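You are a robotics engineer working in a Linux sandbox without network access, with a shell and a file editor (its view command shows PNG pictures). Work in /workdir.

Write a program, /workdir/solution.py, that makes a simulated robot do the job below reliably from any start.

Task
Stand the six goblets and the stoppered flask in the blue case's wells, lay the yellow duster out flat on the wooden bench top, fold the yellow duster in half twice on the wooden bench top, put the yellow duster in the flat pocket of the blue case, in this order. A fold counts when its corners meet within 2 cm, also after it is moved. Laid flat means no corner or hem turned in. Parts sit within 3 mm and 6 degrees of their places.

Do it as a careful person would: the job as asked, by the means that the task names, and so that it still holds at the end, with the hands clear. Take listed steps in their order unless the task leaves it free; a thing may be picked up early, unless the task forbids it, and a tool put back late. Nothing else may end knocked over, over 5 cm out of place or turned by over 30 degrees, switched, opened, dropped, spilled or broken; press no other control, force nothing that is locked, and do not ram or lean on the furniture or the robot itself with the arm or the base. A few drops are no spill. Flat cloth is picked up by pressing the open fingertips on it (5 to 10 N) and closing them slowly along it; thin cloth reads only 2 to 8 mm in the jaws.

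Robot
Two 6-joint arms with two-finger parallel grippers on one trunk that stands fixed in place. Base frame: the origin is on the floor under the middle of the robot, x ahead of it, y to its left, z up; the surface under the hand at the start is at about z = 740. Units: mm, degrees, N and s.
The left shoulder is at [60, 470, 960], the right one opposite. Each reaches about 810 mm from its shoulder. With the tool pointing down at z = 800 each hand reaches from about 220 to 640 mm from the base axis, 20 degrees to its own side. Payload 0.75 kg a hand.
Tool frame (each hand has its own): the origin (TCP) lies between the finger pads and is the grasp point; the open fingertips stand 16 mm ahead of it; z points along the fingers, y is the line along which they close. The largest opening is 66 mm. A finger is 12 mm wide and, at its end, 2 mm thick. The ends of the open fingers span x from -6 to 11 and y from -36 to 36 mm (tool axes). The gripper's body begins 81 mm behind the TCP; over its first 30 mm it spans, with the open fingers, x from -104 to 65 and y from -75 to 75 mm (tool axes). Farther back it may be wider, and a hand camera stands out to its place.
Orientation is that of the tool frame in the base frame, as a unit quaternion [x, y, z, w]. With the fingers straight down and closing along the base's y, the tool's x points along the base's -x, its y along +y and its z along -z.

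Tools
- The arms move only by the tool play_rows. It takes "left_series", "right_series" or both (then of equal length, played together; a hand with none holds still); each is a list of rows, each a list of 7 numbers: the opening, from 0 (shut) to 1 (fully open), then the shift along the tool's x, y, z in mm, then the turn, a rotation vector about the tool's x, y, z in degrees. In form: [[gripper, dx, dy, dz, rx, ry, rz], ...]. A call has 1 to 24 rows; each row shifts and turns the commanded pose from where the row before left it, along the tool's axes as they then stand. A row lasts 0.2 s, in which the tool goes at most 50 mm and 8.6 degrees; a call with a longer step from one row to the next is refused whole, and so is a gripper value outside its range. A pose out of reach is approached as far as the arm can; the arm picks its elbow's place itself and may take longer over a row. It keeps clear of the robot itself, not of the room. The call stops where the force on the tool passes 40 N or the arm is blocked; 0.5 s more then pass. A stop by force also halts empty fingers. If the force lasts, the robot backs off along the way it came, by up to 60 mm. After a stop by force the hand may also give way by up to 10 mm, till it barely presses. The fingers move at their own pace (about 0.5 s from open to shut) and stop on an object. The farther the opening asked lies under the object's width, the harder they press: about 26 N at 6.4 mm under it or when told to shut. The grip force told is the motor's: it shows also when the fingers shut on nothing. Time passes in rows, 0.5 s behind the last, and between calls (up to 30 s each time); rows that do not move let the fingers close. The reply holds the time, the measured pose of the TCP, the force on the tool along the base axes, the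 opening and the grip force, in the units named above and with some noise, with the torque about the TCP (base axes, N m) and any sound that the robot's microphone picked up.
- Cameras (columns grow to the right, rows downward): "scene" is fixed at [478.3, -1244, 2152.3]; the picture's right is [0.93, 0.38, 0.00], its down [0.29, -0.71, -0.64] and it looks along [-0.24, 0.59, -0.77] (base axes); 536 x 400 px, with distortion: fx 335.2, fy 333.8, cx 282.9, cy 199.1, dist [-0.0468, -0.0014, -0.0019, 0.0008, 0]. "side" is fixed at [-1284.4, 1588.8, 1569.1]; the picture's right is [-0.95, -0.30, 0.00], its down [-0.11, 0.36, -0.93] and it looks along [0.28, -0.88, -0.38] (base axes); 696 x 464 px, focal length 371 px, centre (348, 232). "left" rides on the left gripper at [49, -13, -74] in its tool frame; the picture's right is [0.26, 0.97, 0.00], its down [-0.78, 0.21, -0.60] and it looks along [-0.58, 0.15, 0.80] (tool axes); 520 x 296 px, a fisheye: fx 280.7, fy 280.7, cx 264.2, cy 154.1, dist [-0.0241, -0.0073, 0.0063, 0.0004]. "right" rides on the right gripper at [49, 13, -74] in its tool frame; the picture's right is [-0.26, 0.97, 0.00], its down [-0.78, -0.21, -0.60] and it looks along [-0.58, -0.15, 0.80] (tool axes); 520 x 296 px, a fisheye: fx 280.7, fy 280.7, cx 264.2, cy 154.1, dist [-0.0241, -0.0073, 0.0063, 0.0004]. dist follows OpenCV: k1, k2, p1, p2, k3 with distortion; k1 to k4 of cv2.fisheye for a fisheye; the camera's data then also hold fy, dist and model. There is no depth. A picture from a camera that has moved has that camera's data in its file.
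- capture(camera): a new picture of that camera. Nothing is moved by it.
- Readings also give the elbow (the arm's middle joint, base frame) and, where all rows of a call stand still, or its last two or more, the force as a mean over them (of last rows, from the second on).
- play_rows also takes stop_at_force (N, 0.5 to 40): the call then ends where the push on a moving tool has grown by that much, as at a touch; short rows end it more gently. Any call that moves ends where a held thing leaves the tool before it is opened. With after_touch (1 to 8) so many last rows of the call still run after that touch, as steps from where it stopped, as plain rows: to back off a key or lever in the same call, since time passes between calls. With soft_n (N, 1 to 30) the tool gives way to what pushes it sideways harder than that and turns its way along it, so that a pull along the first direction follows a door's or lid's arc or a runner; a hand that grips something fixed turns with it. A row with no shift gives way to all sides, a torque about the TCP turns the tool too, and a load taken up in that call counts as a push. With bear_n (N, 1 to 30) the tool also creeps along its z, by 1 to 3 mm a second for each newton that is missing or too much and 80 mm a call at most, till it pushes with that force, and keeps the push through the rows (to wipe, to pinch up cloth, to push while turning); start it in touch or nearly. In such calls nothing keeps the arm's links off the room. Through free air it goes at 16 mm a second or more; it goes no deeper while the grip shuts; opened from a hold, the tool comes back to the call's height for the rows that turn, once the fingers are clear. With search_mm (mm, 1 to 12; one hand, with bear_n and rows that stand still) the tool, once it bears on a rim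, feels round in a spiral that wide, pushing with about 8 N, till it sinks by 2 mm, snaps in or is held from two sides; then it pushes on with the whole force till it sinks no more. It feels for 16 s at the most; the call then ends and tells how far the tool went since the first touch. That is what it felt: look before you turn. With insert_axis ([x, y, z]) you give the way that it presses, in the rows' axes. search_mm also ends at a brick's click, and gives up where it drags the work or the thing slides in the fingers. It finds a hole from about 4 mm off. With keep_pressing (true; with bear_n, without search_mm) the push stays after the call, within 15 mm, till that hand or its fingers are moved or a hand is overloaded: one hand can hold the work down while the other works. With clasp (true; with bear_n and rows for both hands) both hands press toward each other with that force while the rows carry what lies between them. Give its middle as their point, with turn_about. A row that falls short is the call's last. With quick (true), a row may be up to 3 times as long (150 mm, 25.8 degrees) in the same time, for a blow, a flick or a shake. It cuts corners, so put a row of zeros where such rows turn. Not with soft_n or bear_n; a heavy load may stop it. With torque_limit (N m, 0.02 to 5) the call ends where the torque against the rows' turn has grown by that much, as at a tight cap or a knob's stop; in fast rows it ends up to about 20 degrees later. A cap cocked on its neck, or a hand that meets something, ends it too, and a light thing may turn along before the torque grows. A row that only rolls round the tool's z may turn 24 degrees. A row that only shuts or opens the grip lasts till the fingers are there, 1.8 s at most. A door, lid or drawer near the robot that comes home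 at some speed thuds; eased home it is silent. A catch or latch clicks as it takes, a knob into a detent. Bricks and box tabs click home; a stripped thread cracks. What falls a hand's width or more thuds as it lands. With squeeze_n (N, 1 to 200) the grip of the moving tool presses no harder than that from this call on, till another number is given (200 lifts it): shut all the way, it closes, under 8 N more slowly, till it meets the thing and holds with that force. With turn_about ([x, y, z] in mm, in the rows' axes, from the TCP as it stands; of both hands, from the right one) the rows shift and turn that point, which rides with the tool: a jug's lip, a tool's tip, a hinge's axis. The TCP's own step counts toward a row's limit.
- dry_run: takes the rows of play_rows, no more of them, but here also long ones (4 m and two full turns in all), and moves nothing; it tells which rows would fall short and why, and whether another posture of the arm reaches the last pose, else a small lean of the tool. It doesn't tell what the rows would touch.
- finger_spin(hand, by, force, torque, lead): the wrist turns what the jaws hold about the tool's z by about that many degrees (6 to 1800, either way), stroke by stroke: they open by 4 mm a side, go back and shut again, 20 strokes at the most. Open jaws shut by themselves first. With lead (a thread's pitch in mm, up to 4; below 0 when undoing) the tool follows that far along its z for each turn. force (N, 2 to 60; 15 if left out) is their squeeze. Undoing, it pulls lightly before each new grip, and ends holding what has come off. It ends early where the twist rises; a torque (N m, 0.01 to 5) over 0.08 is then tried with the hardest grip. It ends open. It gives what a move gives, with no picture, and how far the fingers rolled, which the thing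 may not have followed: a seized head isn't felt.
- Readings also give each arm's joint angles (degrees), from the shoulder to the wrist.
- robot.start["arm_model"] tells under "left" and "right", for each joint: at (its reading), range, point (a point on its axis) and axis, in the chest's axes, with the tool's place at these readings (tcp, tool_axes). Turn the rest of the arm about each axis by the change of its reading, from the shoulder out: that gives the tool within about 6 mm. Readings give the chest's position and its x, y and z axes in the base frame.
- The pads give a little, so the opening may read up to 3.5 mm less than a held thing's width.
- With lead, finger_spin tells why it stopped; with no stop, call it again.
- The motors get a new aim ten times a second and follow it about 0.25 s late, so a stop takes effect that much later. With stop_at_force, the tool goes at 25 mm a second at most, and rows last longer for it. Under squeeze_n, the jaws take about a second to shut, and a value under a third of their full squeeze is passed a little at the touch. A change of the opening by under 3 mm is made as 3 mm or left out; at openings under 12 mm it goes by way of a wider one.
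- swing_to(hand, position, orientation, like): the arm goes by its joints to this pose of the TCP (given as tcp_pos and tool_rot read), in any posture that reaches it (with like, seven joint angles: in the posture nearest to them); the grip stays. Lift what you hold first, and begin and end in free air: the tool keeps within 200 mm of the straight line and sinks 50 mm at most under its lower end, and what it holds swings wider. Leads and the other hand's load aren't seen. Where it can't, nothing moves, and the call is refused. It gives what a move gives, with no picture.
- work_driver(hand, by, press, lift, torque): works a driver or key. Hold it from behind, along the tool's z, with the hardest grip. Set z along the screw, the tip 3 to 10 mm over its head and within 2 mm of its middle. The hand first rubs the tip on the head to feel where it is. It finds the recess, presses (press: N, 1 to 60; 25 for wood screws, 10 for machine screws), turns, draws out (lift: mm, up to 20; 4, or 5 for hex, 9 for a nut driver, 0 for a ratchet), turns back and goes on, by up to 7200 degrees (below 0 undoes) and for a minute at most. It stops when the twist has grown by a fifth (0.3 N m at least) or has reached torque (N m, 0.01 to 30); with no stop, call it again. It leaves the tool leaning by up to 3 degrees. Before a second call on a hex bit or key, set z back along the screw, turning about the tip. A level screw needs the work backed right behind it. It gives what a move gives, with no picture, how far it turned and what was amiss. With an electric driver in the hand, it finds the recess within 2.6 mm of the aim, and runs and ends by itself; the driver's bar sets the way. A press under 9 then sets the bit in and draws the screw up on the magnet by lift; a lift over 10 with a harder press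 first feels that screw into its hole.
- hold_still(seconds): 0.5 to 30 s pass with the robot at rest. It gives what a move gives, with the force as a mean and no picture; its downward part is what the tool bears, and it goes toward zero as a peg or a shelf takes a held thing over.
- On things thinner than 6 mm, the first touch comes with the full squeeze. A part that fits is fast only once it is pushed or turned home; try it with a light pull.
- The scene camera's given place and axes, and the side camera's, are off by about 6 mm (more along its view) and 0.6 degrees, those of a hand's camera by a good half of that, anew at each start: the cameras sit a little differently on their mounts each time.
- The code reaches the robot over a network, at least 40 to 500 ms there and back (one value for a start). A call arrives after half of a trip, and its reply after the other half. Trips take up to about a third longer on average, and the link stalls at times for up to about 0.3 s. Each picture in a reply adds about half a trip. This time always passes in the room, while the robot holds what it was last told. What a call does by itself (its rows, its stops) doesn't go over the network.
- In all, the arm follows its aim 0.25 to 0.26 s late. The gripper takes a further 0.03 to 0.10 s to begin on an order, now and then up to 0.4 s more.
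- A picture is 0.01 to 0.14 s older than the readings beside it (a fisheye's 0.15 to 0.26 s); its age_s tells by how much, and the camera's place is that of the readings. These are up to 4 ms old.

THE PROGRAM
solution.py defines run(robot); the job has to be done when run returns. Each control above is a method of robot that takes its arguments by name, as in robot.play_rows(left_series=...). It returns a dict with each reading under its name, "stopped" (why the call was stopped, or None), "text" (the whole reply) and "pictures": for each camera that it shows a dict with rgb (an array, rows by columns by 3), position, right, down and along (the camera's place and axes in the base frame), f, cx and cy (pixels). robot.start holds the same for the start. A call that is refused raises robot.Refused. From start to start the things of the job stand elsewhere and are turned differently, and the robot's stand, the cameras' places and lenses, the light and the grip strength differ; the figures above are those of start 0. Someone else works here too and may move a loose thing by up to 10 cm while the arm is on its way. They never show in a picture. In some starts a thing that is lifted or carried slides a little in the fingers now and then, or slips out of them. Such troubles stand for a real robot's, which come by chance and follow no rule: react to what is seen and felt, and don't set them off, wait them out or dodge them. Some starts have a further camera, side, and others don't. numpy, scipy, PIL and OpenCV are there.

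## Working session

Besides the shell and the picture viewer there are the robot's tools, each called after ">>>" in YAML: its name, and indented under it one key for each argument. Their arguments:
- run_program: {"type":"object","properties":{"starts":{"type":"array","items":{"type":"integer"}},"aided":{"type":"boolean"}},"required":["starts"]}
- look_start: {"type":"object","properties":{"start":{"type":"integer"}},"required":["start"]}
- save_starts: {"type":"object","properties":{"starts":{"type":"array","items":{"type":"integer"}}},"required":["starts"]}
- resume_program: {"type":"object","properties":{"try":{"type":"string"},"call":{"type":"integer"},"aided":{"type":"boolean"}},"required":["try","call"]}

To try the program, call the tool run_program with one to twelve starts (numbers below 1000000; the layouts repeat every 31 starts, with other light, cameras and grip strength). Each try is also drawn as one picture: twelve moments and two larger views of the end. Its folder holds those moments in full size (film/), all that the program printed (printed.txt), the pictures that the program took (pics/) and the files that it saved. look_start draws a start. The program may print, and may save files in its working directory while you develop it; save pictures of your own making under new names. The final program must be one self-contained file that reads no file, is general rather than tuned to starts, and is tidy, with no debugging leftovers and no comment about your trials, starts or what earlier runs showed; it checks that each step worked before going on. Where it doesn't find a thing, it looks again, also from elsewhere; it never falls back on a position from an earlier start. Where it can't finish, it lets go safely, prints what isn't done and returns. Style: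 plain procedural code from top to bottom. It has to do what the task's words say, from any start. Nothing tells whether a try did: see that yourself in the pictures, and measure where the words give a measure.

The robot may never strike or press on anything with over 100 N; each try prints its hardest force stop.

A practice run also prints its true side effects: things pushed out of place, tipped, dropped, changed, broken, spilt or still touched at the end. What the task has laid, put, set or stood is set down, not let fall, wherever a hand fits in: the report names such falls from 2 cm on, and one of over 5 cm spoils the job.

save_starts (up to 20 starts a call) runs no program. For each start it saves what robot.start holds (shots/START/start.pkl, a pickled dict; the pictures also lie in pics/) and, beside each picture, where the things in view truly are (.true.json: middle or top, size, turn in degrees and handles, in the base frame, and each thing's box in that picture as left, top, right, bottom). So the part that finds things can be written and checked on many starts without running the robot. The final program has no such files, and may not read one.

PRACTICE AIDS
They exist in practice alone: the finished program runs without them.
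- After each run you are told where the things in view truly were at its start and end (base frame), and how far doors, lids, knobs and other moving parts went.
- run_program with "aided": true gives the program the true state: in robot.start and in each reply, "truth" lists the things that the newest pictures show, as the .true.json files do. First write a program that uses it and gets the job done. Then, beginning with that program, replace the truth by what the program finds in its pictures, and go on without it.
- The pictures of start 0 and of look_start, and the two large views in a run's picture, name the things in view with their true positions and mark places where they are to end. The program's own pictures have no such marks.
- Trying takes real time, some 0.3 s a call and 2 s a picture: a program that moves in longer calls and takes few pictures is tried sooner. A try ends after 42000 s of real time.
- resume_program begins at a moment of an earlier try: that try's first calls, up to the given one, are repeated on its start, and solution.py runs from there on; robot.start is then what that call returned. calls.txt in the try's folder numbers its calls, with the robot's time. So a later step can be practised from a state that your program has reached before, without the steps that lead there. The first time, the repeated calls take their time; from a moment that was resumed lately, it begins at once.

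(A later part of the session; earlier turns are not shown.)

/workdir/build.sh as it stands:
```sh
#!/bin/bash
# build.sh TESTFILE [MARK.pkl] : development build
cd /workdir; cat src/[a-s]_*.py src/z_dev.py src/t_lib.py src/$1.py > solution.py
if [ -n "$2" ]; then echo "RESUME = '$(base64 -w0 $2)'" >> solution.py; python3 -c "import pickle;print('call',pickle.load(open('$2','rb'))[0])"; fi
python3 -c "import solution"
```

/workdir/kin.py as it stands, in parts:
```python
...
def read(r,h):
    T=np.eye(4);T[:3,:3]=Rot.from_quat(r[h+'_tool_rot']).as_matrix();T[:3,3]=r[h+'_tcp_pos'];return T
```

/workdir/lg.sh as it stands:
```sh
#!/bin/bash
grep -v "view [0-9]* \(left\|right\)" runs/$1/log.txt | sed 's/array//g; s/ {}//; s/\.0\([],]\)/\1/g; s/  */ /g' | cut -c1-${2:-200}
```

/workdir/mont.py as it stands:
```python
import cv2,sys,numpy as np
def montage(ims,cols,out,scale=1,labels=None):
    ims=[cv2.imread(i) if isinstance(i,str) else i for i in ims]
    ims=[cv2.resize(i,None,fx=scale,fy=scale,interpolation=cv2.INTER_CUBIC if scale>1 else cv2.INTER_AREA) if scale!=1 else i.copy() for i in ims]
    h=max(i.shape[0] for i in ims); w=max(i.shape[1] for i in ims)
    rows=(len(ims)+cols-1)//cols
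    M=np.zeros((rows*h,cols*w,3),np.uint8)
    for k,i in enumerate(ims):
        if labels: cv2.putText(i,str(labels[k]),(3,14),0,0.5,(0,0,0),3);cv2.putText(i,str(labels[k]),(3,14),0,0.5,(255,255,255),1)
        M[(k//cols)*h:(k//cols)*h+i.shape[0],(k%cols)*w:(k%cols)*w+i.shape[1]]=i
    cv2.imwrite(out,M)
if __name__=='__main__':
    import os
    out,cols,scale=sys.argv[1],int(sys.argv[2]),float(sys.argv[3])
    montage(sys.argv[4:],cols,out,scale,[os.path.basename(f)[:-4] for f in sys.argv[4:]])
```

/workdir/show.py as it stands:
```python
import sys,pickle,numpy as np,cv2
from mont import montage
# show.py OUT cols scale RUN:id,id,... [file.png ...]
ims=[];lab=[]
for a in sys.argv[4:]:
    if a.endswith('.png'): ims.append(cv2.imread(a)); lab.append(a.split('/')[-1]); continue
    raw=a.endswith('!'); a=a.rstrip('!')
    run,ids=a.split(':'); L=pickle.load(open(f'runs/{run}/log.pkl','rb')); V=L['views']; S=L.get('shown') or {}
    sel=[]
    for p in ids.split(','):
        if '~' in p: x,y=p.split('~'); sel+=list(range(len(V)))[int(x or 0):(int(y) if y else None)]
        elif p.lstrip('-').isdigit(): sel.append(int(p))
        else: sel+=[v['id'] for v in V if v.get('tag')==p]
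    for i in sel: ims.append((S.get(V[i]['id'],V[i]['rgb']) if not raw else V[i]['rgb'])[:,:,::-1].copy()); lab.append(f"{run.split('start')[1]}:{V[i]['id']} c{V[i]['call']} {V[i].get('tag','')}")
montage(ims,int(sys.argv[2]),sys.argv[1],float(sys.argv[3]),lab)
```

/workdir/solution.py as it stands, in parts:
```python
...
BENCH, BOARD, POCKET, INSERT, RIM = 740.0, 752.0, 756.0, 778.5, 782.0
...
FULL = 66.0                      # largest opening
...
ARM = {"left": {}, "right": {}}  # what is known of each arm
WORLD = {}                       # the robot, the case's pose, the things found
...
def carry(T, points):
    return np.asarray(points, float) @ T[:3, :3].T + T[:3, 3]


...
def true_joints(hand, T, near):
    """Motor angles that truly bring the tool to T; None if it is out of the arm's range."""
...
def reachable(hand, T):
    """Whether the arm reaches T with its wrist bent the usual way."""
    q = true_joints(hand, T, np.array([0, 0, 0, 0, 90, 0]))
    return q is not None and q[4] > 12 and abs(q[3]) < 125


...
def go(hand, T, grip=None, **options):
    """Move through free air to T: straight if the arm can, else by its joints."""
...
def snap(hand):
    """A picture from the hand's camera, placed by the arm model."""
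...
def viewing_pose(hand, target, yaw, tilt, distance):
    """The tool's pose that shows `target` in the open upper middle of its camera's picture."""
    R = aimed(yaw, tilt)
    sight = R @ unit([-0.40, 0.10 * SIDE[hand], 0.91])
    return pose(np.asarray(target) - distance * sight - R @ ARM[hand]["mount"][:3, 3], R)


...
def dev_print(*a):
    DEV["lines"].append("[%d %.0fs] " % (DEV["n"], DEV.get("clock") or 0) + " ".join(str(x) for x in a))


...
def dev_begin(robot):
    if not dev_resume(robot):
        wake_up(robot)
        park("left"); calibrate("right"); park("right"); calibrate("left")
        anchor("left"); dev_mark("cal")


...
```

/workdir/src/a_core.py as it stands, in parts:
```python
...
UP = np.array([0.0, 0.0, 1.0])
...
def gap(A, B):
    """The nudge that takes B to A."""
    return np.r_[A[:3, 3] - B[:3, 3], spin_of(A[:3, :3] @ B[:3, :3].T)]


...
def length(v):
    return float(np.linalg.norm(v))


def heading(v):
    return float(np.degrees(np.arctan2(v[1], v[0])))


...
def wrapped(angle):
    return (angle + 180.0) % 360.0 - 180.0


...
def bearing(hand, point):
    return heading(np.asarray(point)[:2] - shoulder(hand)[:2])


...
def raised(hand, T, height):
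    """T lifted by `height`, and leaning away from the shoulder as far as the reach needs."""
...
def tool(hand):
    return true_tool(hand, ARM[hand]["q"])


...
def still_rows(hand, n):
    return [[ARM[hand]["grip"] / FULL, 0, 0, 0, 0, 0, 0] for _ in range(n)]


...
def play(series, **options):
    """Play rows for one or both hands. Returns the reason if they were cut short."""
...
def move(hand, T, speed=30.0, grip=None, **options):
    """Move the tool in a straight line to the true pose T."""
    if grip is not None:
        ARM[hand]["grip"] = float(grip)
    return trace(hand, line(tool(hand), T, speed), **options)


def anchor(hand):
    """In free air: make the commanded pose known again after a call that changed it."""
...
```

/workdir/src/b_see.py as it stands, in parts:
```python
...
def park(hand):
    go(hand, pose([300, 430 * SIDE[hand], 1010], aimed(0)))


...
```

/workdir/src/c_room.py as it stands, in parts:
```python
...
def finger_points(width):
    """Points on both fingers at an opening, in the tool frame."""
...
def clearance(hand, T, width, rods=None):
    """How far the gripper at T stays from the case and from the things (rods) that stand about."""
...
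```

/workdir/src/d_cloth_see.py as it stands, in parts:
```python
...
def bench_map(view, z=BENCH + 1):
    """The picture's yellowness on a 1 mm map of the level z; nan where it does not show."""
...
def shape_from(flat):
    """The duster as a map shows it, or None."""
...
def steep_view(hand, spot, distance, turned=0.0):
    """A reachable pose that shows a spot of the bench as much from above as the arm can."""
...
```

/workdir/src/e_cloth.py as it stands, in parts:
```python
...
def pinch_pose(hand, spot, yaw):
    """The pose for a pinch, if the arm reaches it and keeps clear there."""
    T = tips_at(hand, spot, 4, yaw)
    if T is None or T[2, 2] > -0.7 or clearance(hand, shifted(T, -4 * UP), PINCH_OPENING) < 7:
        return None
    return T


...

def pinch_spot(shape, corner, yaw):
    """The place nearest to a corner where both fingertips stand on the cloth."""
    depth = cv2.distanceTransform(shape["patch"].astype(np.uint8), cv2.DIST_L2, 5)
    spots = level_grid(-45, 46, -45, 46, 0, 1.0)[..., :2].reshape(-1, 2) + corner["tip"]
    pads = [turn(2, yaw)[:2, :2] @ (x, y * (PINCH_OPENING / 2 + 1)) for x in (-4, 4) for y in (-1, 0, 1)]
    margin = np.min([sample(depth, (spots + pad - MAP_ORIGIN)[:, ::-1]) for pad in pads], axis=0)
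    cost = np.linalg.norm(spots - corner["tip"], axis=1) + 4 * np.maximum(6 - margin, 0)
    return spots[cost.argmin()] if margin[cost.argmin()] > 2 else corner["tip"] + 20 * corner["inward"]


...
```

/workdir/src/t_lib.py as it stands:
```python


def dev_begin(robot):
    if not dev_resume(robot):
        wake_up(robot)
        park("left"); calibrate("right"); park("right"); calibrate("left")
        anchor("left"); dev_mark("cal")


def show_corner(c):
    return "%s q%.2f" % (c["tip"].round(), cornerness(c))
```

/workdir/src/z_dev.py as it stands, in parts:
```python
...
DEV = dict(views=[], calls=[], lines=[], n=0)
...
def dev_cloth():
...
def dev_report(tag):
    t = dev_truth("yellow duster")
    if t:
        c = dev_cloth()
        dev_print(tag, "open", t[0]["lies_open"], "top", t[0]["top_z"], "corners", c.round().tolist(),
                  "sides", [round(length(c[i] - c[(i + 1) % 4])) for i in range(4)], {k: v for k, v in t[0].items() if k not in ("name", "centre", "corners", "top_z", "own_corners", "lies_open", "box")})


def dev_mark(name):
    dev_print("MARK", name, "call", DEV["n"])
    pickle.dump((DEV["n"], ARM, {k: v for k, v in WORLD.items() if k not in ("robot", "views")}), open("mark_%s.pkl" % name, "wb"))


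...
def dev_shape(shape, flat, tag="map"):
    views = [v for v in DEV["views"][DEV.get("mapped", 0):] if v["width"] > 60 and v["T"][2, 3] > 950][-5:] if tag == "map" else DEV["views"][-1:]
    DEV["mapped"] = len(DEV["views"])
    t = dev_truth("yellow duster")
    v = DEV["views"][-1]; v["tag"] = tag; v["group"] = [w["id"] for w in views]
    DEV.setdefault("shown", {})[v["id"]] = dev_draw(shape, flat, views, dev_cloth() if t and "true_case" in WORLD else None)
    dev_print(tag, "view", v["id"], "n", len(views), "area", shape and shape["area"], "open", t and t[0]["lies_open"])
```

View /workdir/v/a.png

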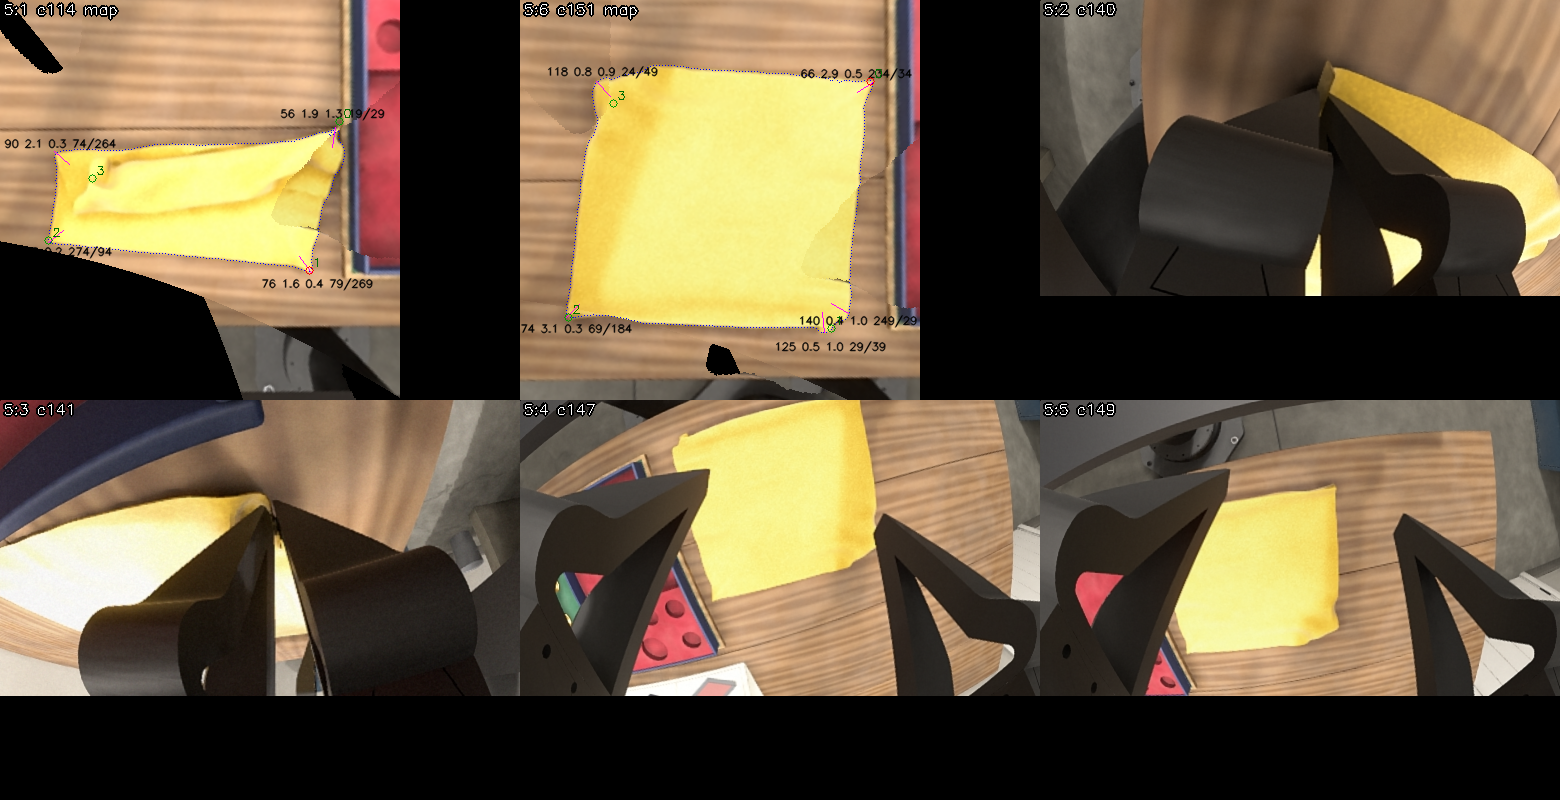

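```bash
cd /workdir && cat > src/t_look.py <<'EOF'


def main(robot):
    dev_begin(robot)
    for spot, yaw, tilt, dist in (((300, 380), -90, 25, 200), ((300, 380), -90, 55, 210), ((400, 380), -90, 55, 210), ((500, 370), -90, 55, 200), ((500, 370), -60, 20, 170),
                            ((290, 150), -90, 20, 170), ((290, 150), -70, 55, 220), ((290, 260), -90, 40, 200), ((510, 120), -60, 40, 200)):
        T = viewing_pose("left", [*spot, BENCH], yaw, tilt, dist)
        if reachable("left", T) and clearance("left", T, FULL) > 15 and carry(T, finger_points(FULL))[:, 2].min() > 775:
            go("left", T, grip=FULL, rest=2); snap("left")
        else:
            dev_print("no", spot, yaw, tilt)
EOF
./build.sh t_look runs/017_start5/mark_flat.pkl; cat > v/chk.py <<'EOF'
import sys; sys.path.insert(0,'/workdir')
from solution import *
import pickle
n,arm,world=pickle.load(open('runs/017_start5/mark_flat.pkl','rb'))
for h in ARM: ARM[h].update(arm[h])
WORLD.update(world)
for spot, yaw, tilt, dist in (((300, 380), -90, 25, 200), ((300, 380), -90, 55, 210), ((400, 380), -90, 55, 210), ((500, 370), -90, 55, 200), ((500, 370), -60, 20, 170),
                            ((290, 150), -90, 20, 170), ((290, 150), -70, 55, 220), ((290, 260), -90, 40, 200), ((510, 120), -60, 40, 200)):
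    T = viewing_pose("left", [*spot, BENCH], yaw, tilt, dist)
    print(spot,yaw,tilt,reachable('left',T),clearance('left',T,66),carry(T, finger_points(FULL))[:, 2].min(), (T@ARM['left']['mount'])[:3,3], true_joints('left',T,np.array([0,0,0,0,90,0])))
EOF
python3 v/chk.py
```

```text
call 151
(300, 380) -90 25 True 122.92438137421698 806.352229247175 [280.  529.6 871.3] [ -16.8    4.9  141.5   36.7   47.2 -132. ]
(300, 380) -90 55 True 26.27797441750738 761.9213381067368 [279.  584.9 780.8] [ -38.9   33.5  128.5   46.7   67.9 -163.9]
(400, 380) -90 55 True 26.27797441750738 761.9213381067368 [379.  584.9 780.8] [ -29.8   40.2  109.4   50.8   73.8 -151.6]
(500, 370) -90 55 True 24.33318859892381 759.9765522881532 [480.  565.2 778.9] [ -21.7   49.8   86.6   53.9   78.6 -138. ]
(500, 370) -60 20 True 115.20163502231071 791.064139941928 [426.8 462.7 862.2] [ -0.3  24.  111.3  31.6  38.6 -81. ]
(290, 150) -90 20 True 106.65336515981636 791.064139941928 [273.  266.9 862.2] [ 40.3  13.9 129.4  37.1  28.2 -77.9]
(290, 150) -70 55 False 28.22276023609095 763.8661239253204 [195.9 344.2 782.8] None
(290, 260) -90 40 True 76.22612728913191 784.6870656036756 [270.  438.4 828.1] [  -4.    14.   146.3   67.9   45.8 -150.7]
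(510, 120) -60 40 True 76.22612728913191 784.6870656036756 [403.4 264.5 828.1] [  24.5   28.5  114.5   86.7   22.7 -110.9]
```

```bash
cd /workdir && sed -i 's/-90, 55, 210/-90, 50, 225/g; s/-90, 55, 200/-90, 50, 225/; s/> 775/> 770/' src/t_look.py && ./build.sh t_look runs/017_start5/mark_flat.pkl
```

```text
call 151
```

>>> resume_program:
  try: "017_start5"
  call: 151
  aided: true

```text
start 5: the program ran to its end; ended at 296 s after 16 calls; force stops 0; side effects: none; picture: runs/018_start5/film.png
truly, at the start (base frame, mm): small goblet middle [320.0, -175.0, 782.0], turned -90.0 degrees; small goblet middle [544.0, -304.0, 782.0], turned 91.0 degrees; small goblet middle [402.0, -183.0, 782.0], turned 148.0 degrees; small goblet middle [356.0, -273.0, 782.0], turned -117.0 degrees; small goblet middle [473.0, -201.0, 782.0], turned 78.0 degrees; small goblet middle [460.0, -260.0, 782.0], turned -90.0 degrees; engraved flask middle [555.0, -175.0, 805.0], turned -90.0 degrees; flask stopper middle [523.0, -251.0, 771.0], turned -90.0 degrees; yellow duster middle [470.0, 350.0, 756.0], its own corners [[368.0, 333.0, 741.0], [398.0, 370.0, 766.0], [571.0, 409.0, 741.0], [481.0, 261.0, 741.0]], 28% lying open; wooden bench top top [630.0, 110.0, 740.0], turned 90.0 degrees; flat pocket of the blue case top [385.0, -17.0, 756.0], turned 90.0 degrees; goblet set board middle [445.0, -110.0, 753.0], turned -90.0 degrees; blue presentation case middle [445.0, -17.0, 767.0], turned -90.0 degrees
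truly, at the end (base frame, mm): small goblet middle [320.0, -175.0, 782.0], turned -90.0 degrees; small goblet middle [544.0, -304.0, 782.0], turned 91.0 degrees; small goblet middle [402.0, -183.0, 782.0], turned 148.0 degrees; small goblet middle [356.0, -273.0, 782.0], turned -117.0 degrees; small goblet middle [473.0, -201.0, 782.0], turned 78.0 degrees; small goblet middle [460.0, -260.0, 782.0], turned -90.0 degrees; engraved flask middle [555.0, -175.0, 805.0], turned -90.0 degrees; flask stopper middle [523.0, -251.0, 771.0], turned -90.0 degrees; yellow duster middle [405.0, 257.0, 743.0], its own corners [[525.0, 104.0, 746.0], [278.0, 145.0, 741.0], [291.0, 407.0, 741.0], [505.0, 361.0, 741.0]], 90% lying open; wooden bench top top [630.0, 110.0, 740.0], turned 90.0 degrees; flat pocket of the blue case top [385.0, -17.0, 756.0], turned 90.0 degrees; blue presentation case middle [445.0, -17.0, 767.0], turned -90.0 degrees; goblet set board middle [445.0, -110.0, 753.0], turned -90.0 degrees; goblet set leaflet middle [754.0, -103.0, 873.0], turned -89.0 degrees
```

```bash
cd /workdir && ./lg.sh 018_start5; python3 show.py v/a.png 3 1.25 '018_start5:0~!'
```

```text
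[163 290s] no (290, 150) -70 55
[167 296s] real time 19
```

View /workdir/v/a.png

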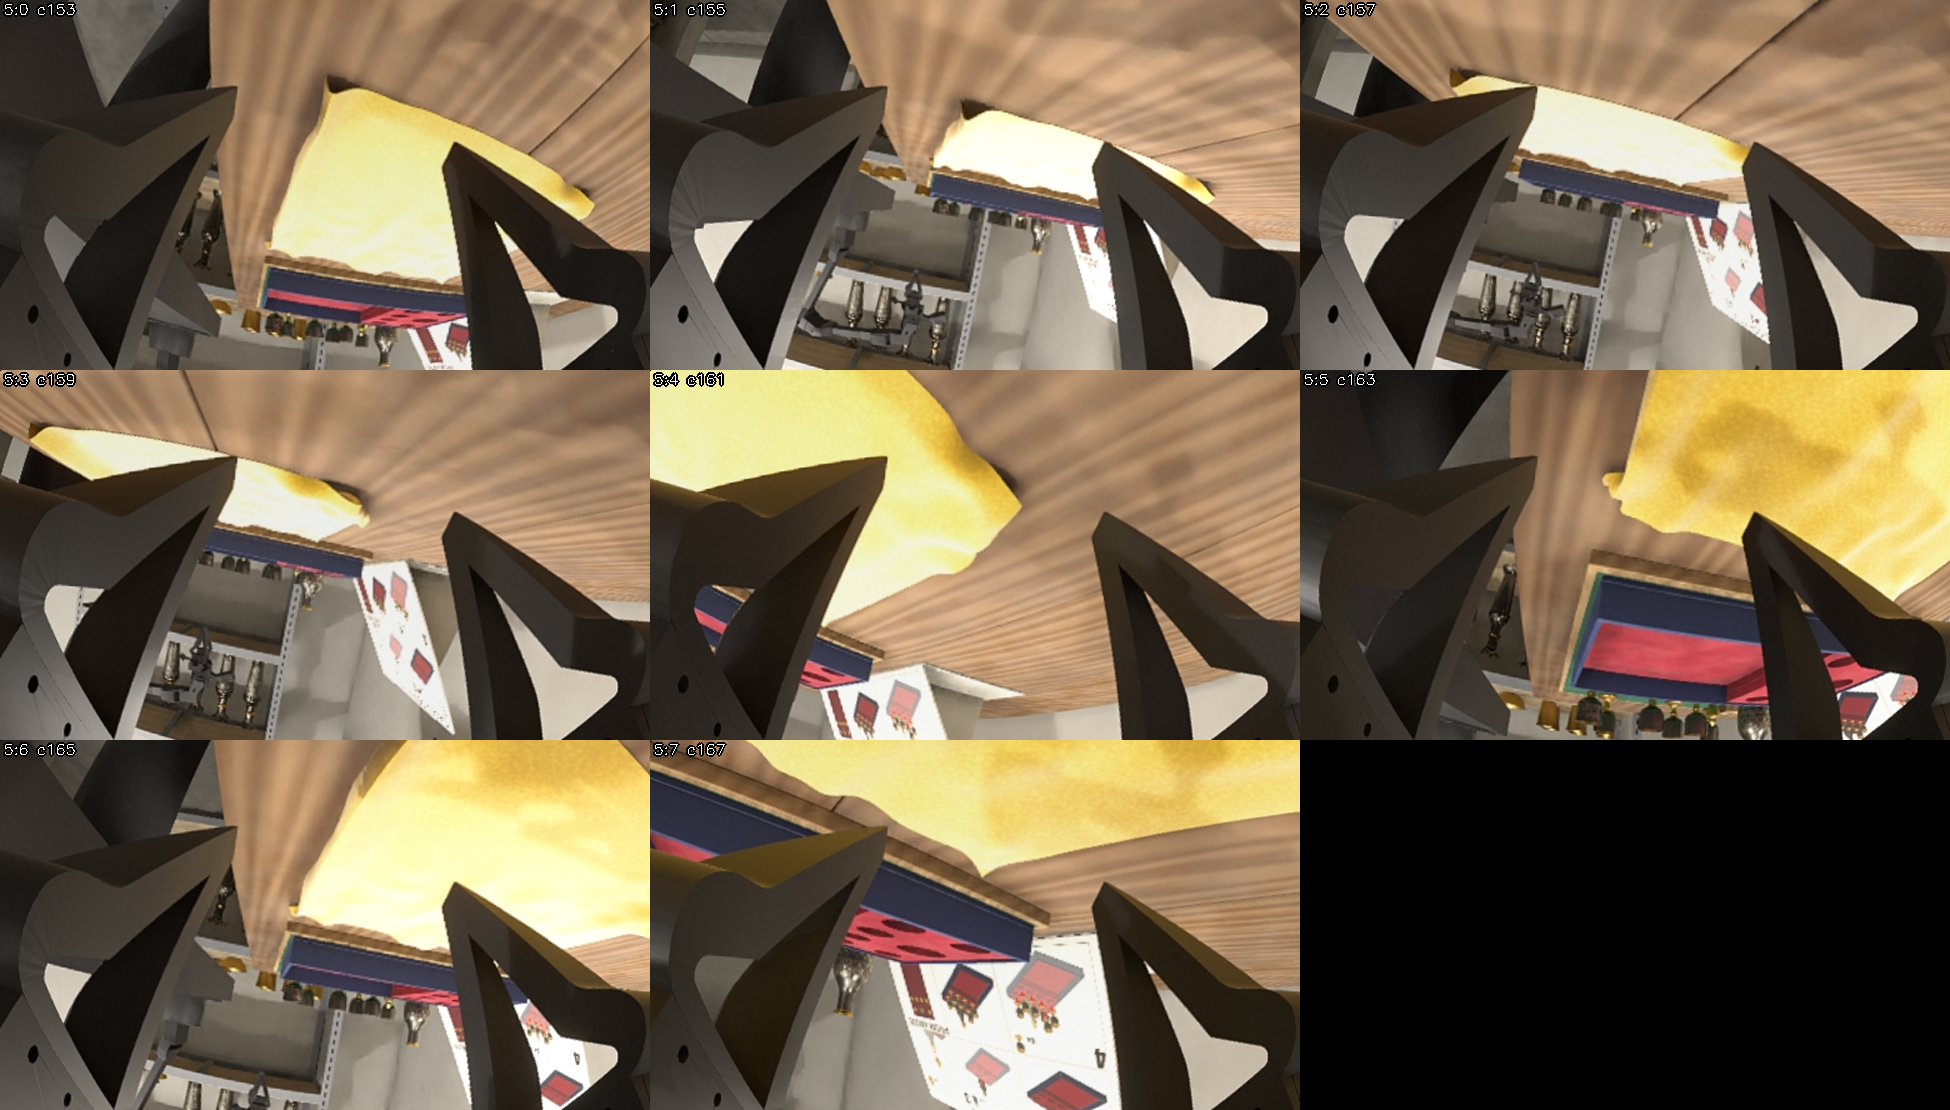

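```bash
cd /workdir && python3 - <<'EOF'
import pickle,numpy as np,cv2
L=pickle.load(open('/workdir/runs/018_start5/log.pkl','rb'))
V=L['views']
def crop(i,x0,y0,w=150,h=110,s=4.2):
    im=V[i]['rgb'][y0:y0+h,x0:x0+w,::-1]
    return cv2.resize(im[::-1,::-1],None,fx=s,fy=s,interpolation=cv2.INTER_CUBIC)
r1=np.hstack([crop(0,210,40),crop(1,200,60),crop(0,365,100)])
r2=np.hstack([crop(3,180,50),crop(4,190,50),crop(5,215,50)])
cv2.imwrite('/workdir/v/a.png',np.vstack([r1,r2]))
EOF
```

```text
(no output)
```

View /workdir/v/a.png

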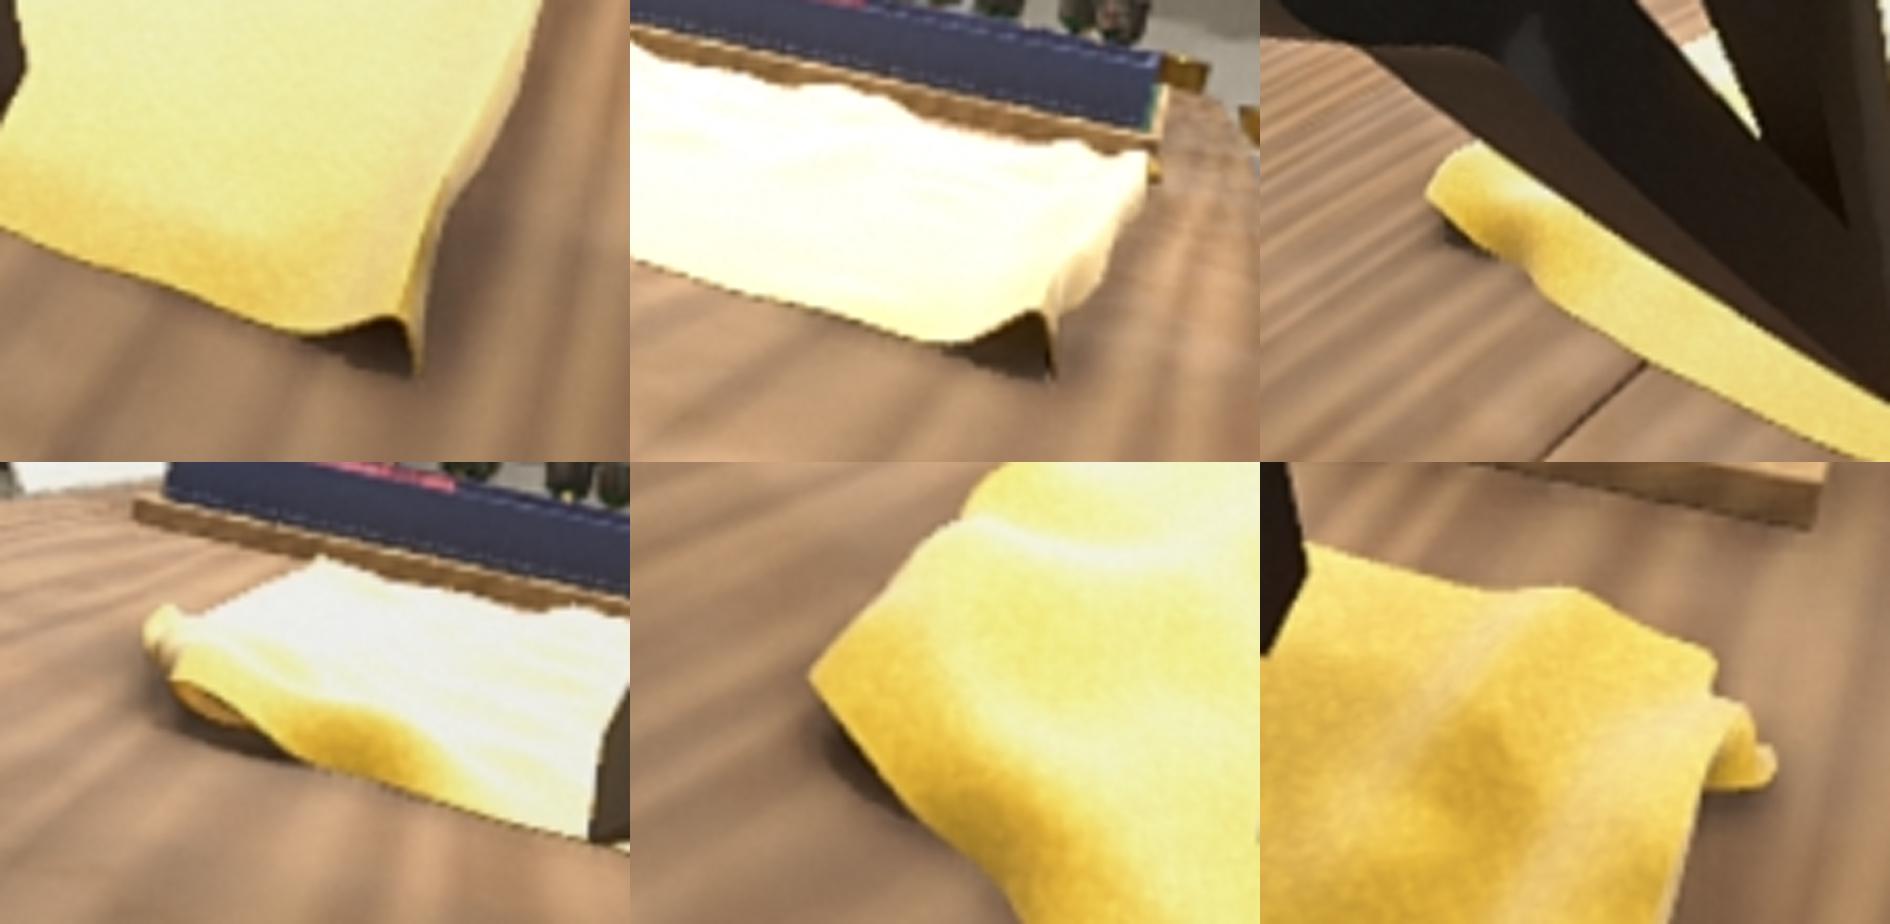

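```bash
cd /workdir
python3 - <<'EOF'
s=open('/workdir/src/e_cloth.py').read()
s=s.replace('''def pinch_spot(''','''def drag(spot, shift, opening=50.0):
    """Press the left fingertips on the cloth and draw it along the bench."""
    ahead = bearing("left", spot)
    yaw = ahead + wrapped(2 * (heading(shift) - ahead)) / 2
    T = pinch_pose("left", spot, yaw)
    if T is None:
        return
    go("left", raised("left", T, 45), grip=opening)
    move("left", T, speed=14)
    n = int(np.ceil(length(shift) / 8))
    step = T[:3, :3].T @ [*shift, 0] / n
    play({"left": still_rows("left", 5) + [[opening / FULL, *map(float, step), 0, 0, 0]] * n + still_rows("left", 1)},
         bear_n=3, insert_axis=(T[:3, :3].T @ -UP).tolist())
    dev_print("drag", np.round(spot), np.round(shift), "went", gap(tool("left"), T).round(1), ARM["left"]["force"])  #DEV
    move("left", raised("left", tool("left"), 45), speed=16)
    anchor("left")


def pinch_spot(''')
open('/workdir/src/e_cloth.py','w').write(s)
EOF
cat > src/t_drag.py <<'EOF'


def peek(tag):
    T = steep_view("left", (400, 260), 400)
    go("left", T, grip=FULL, rest=1); v = snap("left"); flat = bench_map(v); dev_shape(shape_from(flat), flat, "one"); dev_report(tag)


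def main(robot):
    dev_begin(robot)
    drag(np.array([490.0, 250]), np.array([50.0, 0])); peek("far")
    drag(np.array([530.0, 330]), np.array([30.0, 30])); peek("far left")
    c = dev_cloth()
    drag(c[1, :2] + (35, 30), np.array([-45.0, -30])); peek("near right")
    c = dev_cloth()
    drag(c[2, :2] + (30, -30), np.array([-20.0, 20])); peek("near left")
    dev_mark("flat")
EOF
./build.sh t_drag runs/017_start5/mark_flat.pkl
```

```text
call 151
```

>>> resume_program:
  try: "017_start5"
  call: 151
  aided: true

```text
start 5: the program ran to its end; ended at 327 s after 28 calls; force stops 0; side effects: none; picture: runs/019_start5/film.png
truly, at the start (base frame, mm): small goblet middle [320.0, -175.0, 782.0], turned -90.0 degrees; small goblet middle [544.0, -304.0, 782.0], turned 91.0 degrees; small goblet middle [402.0, -183.0, 782.0], turned 148.0 degrees; small goblet middle [356.0, -273.0, 782.0], turned -117.0 degrees; small goblet middle [473.0, -201.0, 782.0], turned 78.0 degrees; small goblet middle [460.0, -260.0, 782.0], turned -90.0 degrees; engraved flask middle [555.0, -175.0, 805.0], turned -90.0 degrees; flask stopper middle [523.0, -251.0, 771.0], turned -90.0 degrees; yellow duster middle [470.0, 350.0, 756.0], its own corners [[368.0, 333.0, 741.0], [398.0, 370.0, 766.0], [571.0, 409.0, 741.0], [481.0, 261.0, 741.0]], 28% lying open; wooden bench top top [630.0, 110.0, 740.0], turned 90.0 degrees; flat pocket of the blue case top [385.0, -17.0, 756.0], turned 90.0 degrees; goblet set board middle [445.0, -110.0, 753.0], turned -90.0 degrees; blue presentation case middle [445.0, -17.0, 767.0], turned -90.0 degrees
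truly, at the end (base frame, mm): small goblet middle [320.0, -175.0, 782.0], turned -90.0 degrees; small goblet middle [544.0, -304.0, 782.0], turned 91.0 degrees; small goblet middle [402.0, -183.0, 782.0], turned 148.0 degrees; small goblet middle [356.0, -273.0, 782.0], turned -117.0 degrees; small goblet middle [473.0, -201.0, 782.0], turned 78.0 degrees; small goblet middle [460.0, -260.0, 782.0], turned -90.0 degrees; engraved flask middle [555.0, -175.0, 805.0], turned -90.0 degrees; flask stopper middle [523.0, -251.0, 771.0], turned -90.0 degrees; yellow duster middle [418.0, 266.0, 742.0], its own corners [[538.0, 112.0, 746.0], [283.0, 150.0, 753.0], [295.0, 418.0, 741.0], [561.0, 385.0, 741.0]], 97% lying open; wooden bench top top [630.0, 110.0, 740.0], turned 90.0 degrees; flat pocket of the blue case top [385.0, -17.0, 756.0], turned 90.0 degrees; blue presentation case middle [445.0, -17.0, 767.0], turned -90.0 degrees; goblet set board middle [445.0, -110.0, 753.0], turned -90.0 degrees
```

```bash
cd /workdir && ./lg.sh 019_start5; python3 show.py v/a.png 4 1.1 '019_start5:0~'
```

```text
[154 283s] drag [490. 250.] [50. 0.] went [43.8 -2.4 -2.5 0.2 0.1 -0.3] [-13.7 4.6 8.3]
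[158 288s] one view 0 n 1 area 69783.0 open 0.94
[158 288s] far open 0.94 top 754.0 corners [[563, 104, 746], [308, 142, 754], [319, 407, 741], [533, 350, 741]] sides [258, 266, 222, 248]
[161 296s] drag [530. 330.] [30. 30.] went [29.2 22.7 -2.6 -0.2 -0.5 -0.1] [-12.5 0.3 7.5]
[165 302s] one view 1 n 1 area 68584.0 open 0.95
[165 302s] far left open 0.95 top 754.0 corners [[581, 121, 746], [329, 169, 754], [349, 434, 741], [562, 370, 741]] sides [257, 266, 223, 250]
[168 310s] drag [364. 199.] [-45. -30.] went [-37.2 -30.5 -1.3 -0.3 -0.3 0.3] [ 6.7 -2. 7.1]
[172 315s] one view 2 n 1 area 70982.0 open 0.97
[172 315s] near right open 0.97 top 756.0 corners [[549, 96, 746], [292, 137, 753], [312, 405, 741], [567, 370, 741]] sides [261, 269, 258, 275]
[175 322s] drag [342. 375.] [-20. 20.] went [-15.4 15.1 -1.6 -0.7 -0.9 -0.2] [ 6.7 -4.1 11.8]
[179 326s] one view 3 n 1 area 70179.0 open 0.97
[179 326s] near left open 0.97 top 753.0 corners [[535, 115, 746], [280, 152, 753], [290, 420, 741], [556, 388, 741]] sides [258, 269, 268, 274]
[179 326s] MARK flat call 179
[179 326s] real time 78
```

View /workdir/v/a.png

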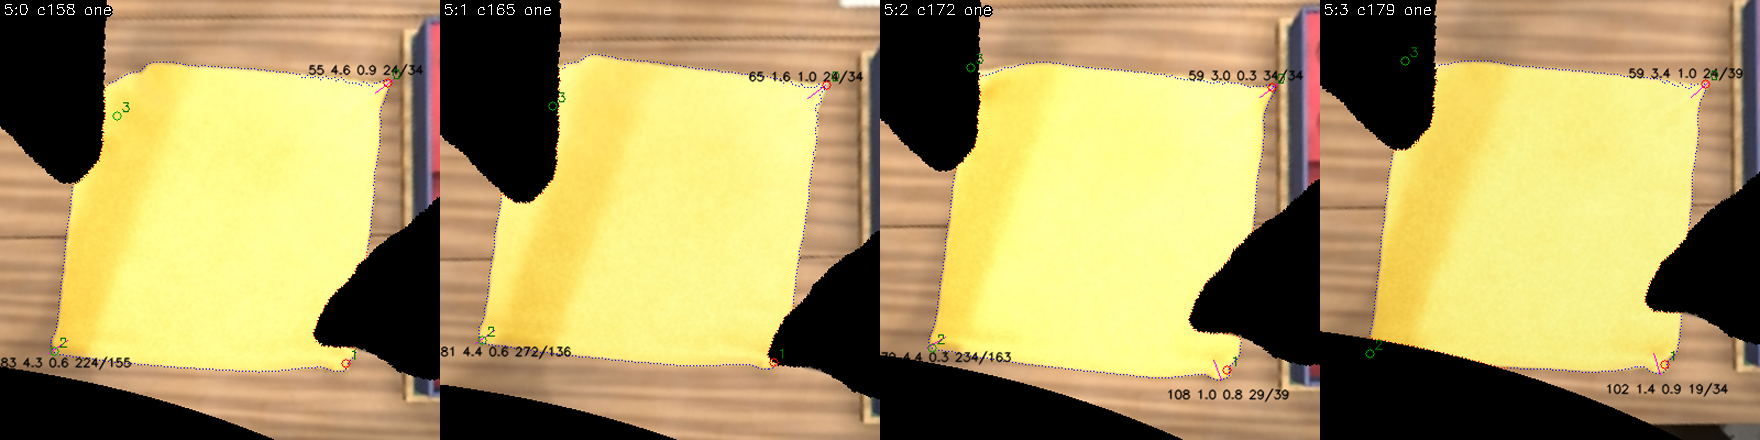

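```bash
cd /workdir && cat > src/t_look.py <<'EOF'


def main(robot):
    dev_begin(robot)
    c = dev_cloth()
    for spot, yaw, tilt, dist in ((c[1, :2], -90, 10, 165), (c[1, :2], -50, 20, 165), (c[1, :2], -130, 25, 170), (c[1, :2], -170, 25, 170), (c[1, :2], 0, 0, 165),
                                  (c[0, :2], -40, 20, 165), (c[0, :2], -100, 25, 165), (c[3, :2], -20, 20, 165), (c[2, :2], -90, 20, 165)):
        T = viewing_pose("left", [*spot, BENCH], yaw, tilt, dist)
        if reachable("left", T) and clearance("left", T, FULL) > 12 and carry(T, finger_points(FULL))[:, 2].min() > 770:
            go("left", raised("left", T, 30), grip=FULL); go("left", T, rest=2); snap("left")
        else:
            dev_print("no", spot, yaw, tilt)
    park("left")
    for yaw, tilt, dist in ((75, 25, 170), (50, 30, 170), (100, 30, 170)):
        T = viewing_pose("right", c[1], yaw, tilt, dist)
        if reachable("right", T) and clearance("right", T, FULL) > 8:
            go("right", raised("right", T, 60), grip=FULL); go("right", T, rest=2); snap("right")
        else:
            dev_print("no", yaw, tilt)
EOF
./build.sh t_look runs/019_start5/mark_flat.pkl
```

```text
call 179
```

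>>> resume_program:
  try: "019_start5"
  call: 179
  aided: true

```text
start 5: the program ran to its end; ended at 385 s after 38 calls; force stops 0; side effects: none; picture: runs/020_start5/film.png
truly, at the start (base frame, mm): small goblet middle [320.0, -175.0, 782.0], turned -90.0 degrees; small goblet middle [544.0, -304.0, 782.0], turned 91.0 degrees; small goblet middle [402.0, -183.0, 782.0], turned 148.0 degrees; small goblet middle [356.0, -273.0, 782.0], turned -117.0 degrees; small goblet middle [473.0, -201.0, 782.0], turned 78.0 degrees; small goblet middle [460.0, -260.0, 782.0], turned -90.0 degrees; engraved flask middle [555.0, -175.0, 805.0], turned -90.0 degrees; flask stopper middle [523.0, -251.0, 771.0], turned -90.0 degrees; yellow duster middle [470.0, 350.0, 756.0], its own corners [[368.0, 333.0, 741.0], [398.0, 370.0, 766.0], [571.0, 409.0, 741.0], [481.0, 261.0, 741.0]], 28% lying open; wooden bench top top [630.0, 110.0, 740.0], turned 90.0 degrees; flat pocket of the blue case top [385.0, -17.0, 756.0], turned 90.0 degrees; goblet set board middle [445.0, -110.0, 753.0], turned -90.0 degrees; blue presentation case middle [445.0, -17.0, 767.0], turned -90.0 degrees
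truly, at the end (base frame, mm): small goblet middle [320.0, -175.0, 782.0], turned -90.0 degrees; small goblet middle [544.0, -304.0, 782.0], turned 91.0 degrees; small goblet middle [402.0, -183.0, 782.0], turned 148.0 degrees; small goblet middle [356.0, -273.0, 782.0], turned -117.0 degrees; small goblet middle [473.0, -201.0, 782.0], turned 78.0 degrees; small goblet middle [460.0, -260.0, 782.0], turned -90.0 degrees; engraved flask middle [555.0, -175.0, 805.0], turned -90.0 degrees; flask stopper middle [523.0, -251.0, 771.0], turned -90.0 degrees; yellow duster middle [418.0, 266.0, 742.0], its own corners [[538.0, 112.0, 746.0], [283.0, 150.0, 753.0], [295.0, 418.0, 741.0], [561.0, 385.0, 741.0]], 97% lying open; wooden bench top top [630.0, 110.0, 740.0], turned 90.0 degrees; flat pocket of the blue case top [385.0, -17.0, 756.0], turned 90.0 degrees; blue presentation case middle [445.0, -17.0, 767.0], turned -90.0 degrees; goblet set board middle [445.0, -110.0, 753.0], turned -90.0 degrees
```

```bash
cd /workdir && ./lg.sh 020_start5; python3 - <<'EOF'
import pickle,numpy as np,cv2
from mont import montage
L=pickle.load(open('/workdir/runs/020_start5/log.pkl','rb'))
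V=L['views']
ims=[cv2.resize(v['rgb'][20:170,170:350,::-1][::-1,::-1],None,fx=2.4,fy=2.4,interpolation=cv2.INTER_CUBIC) for v in V]
montage(ims,4,'v/a.png',1.0,[str(v['id'])+v['hand'] for v in V])
EOF
```

```text
[217 384s] real time 45
```

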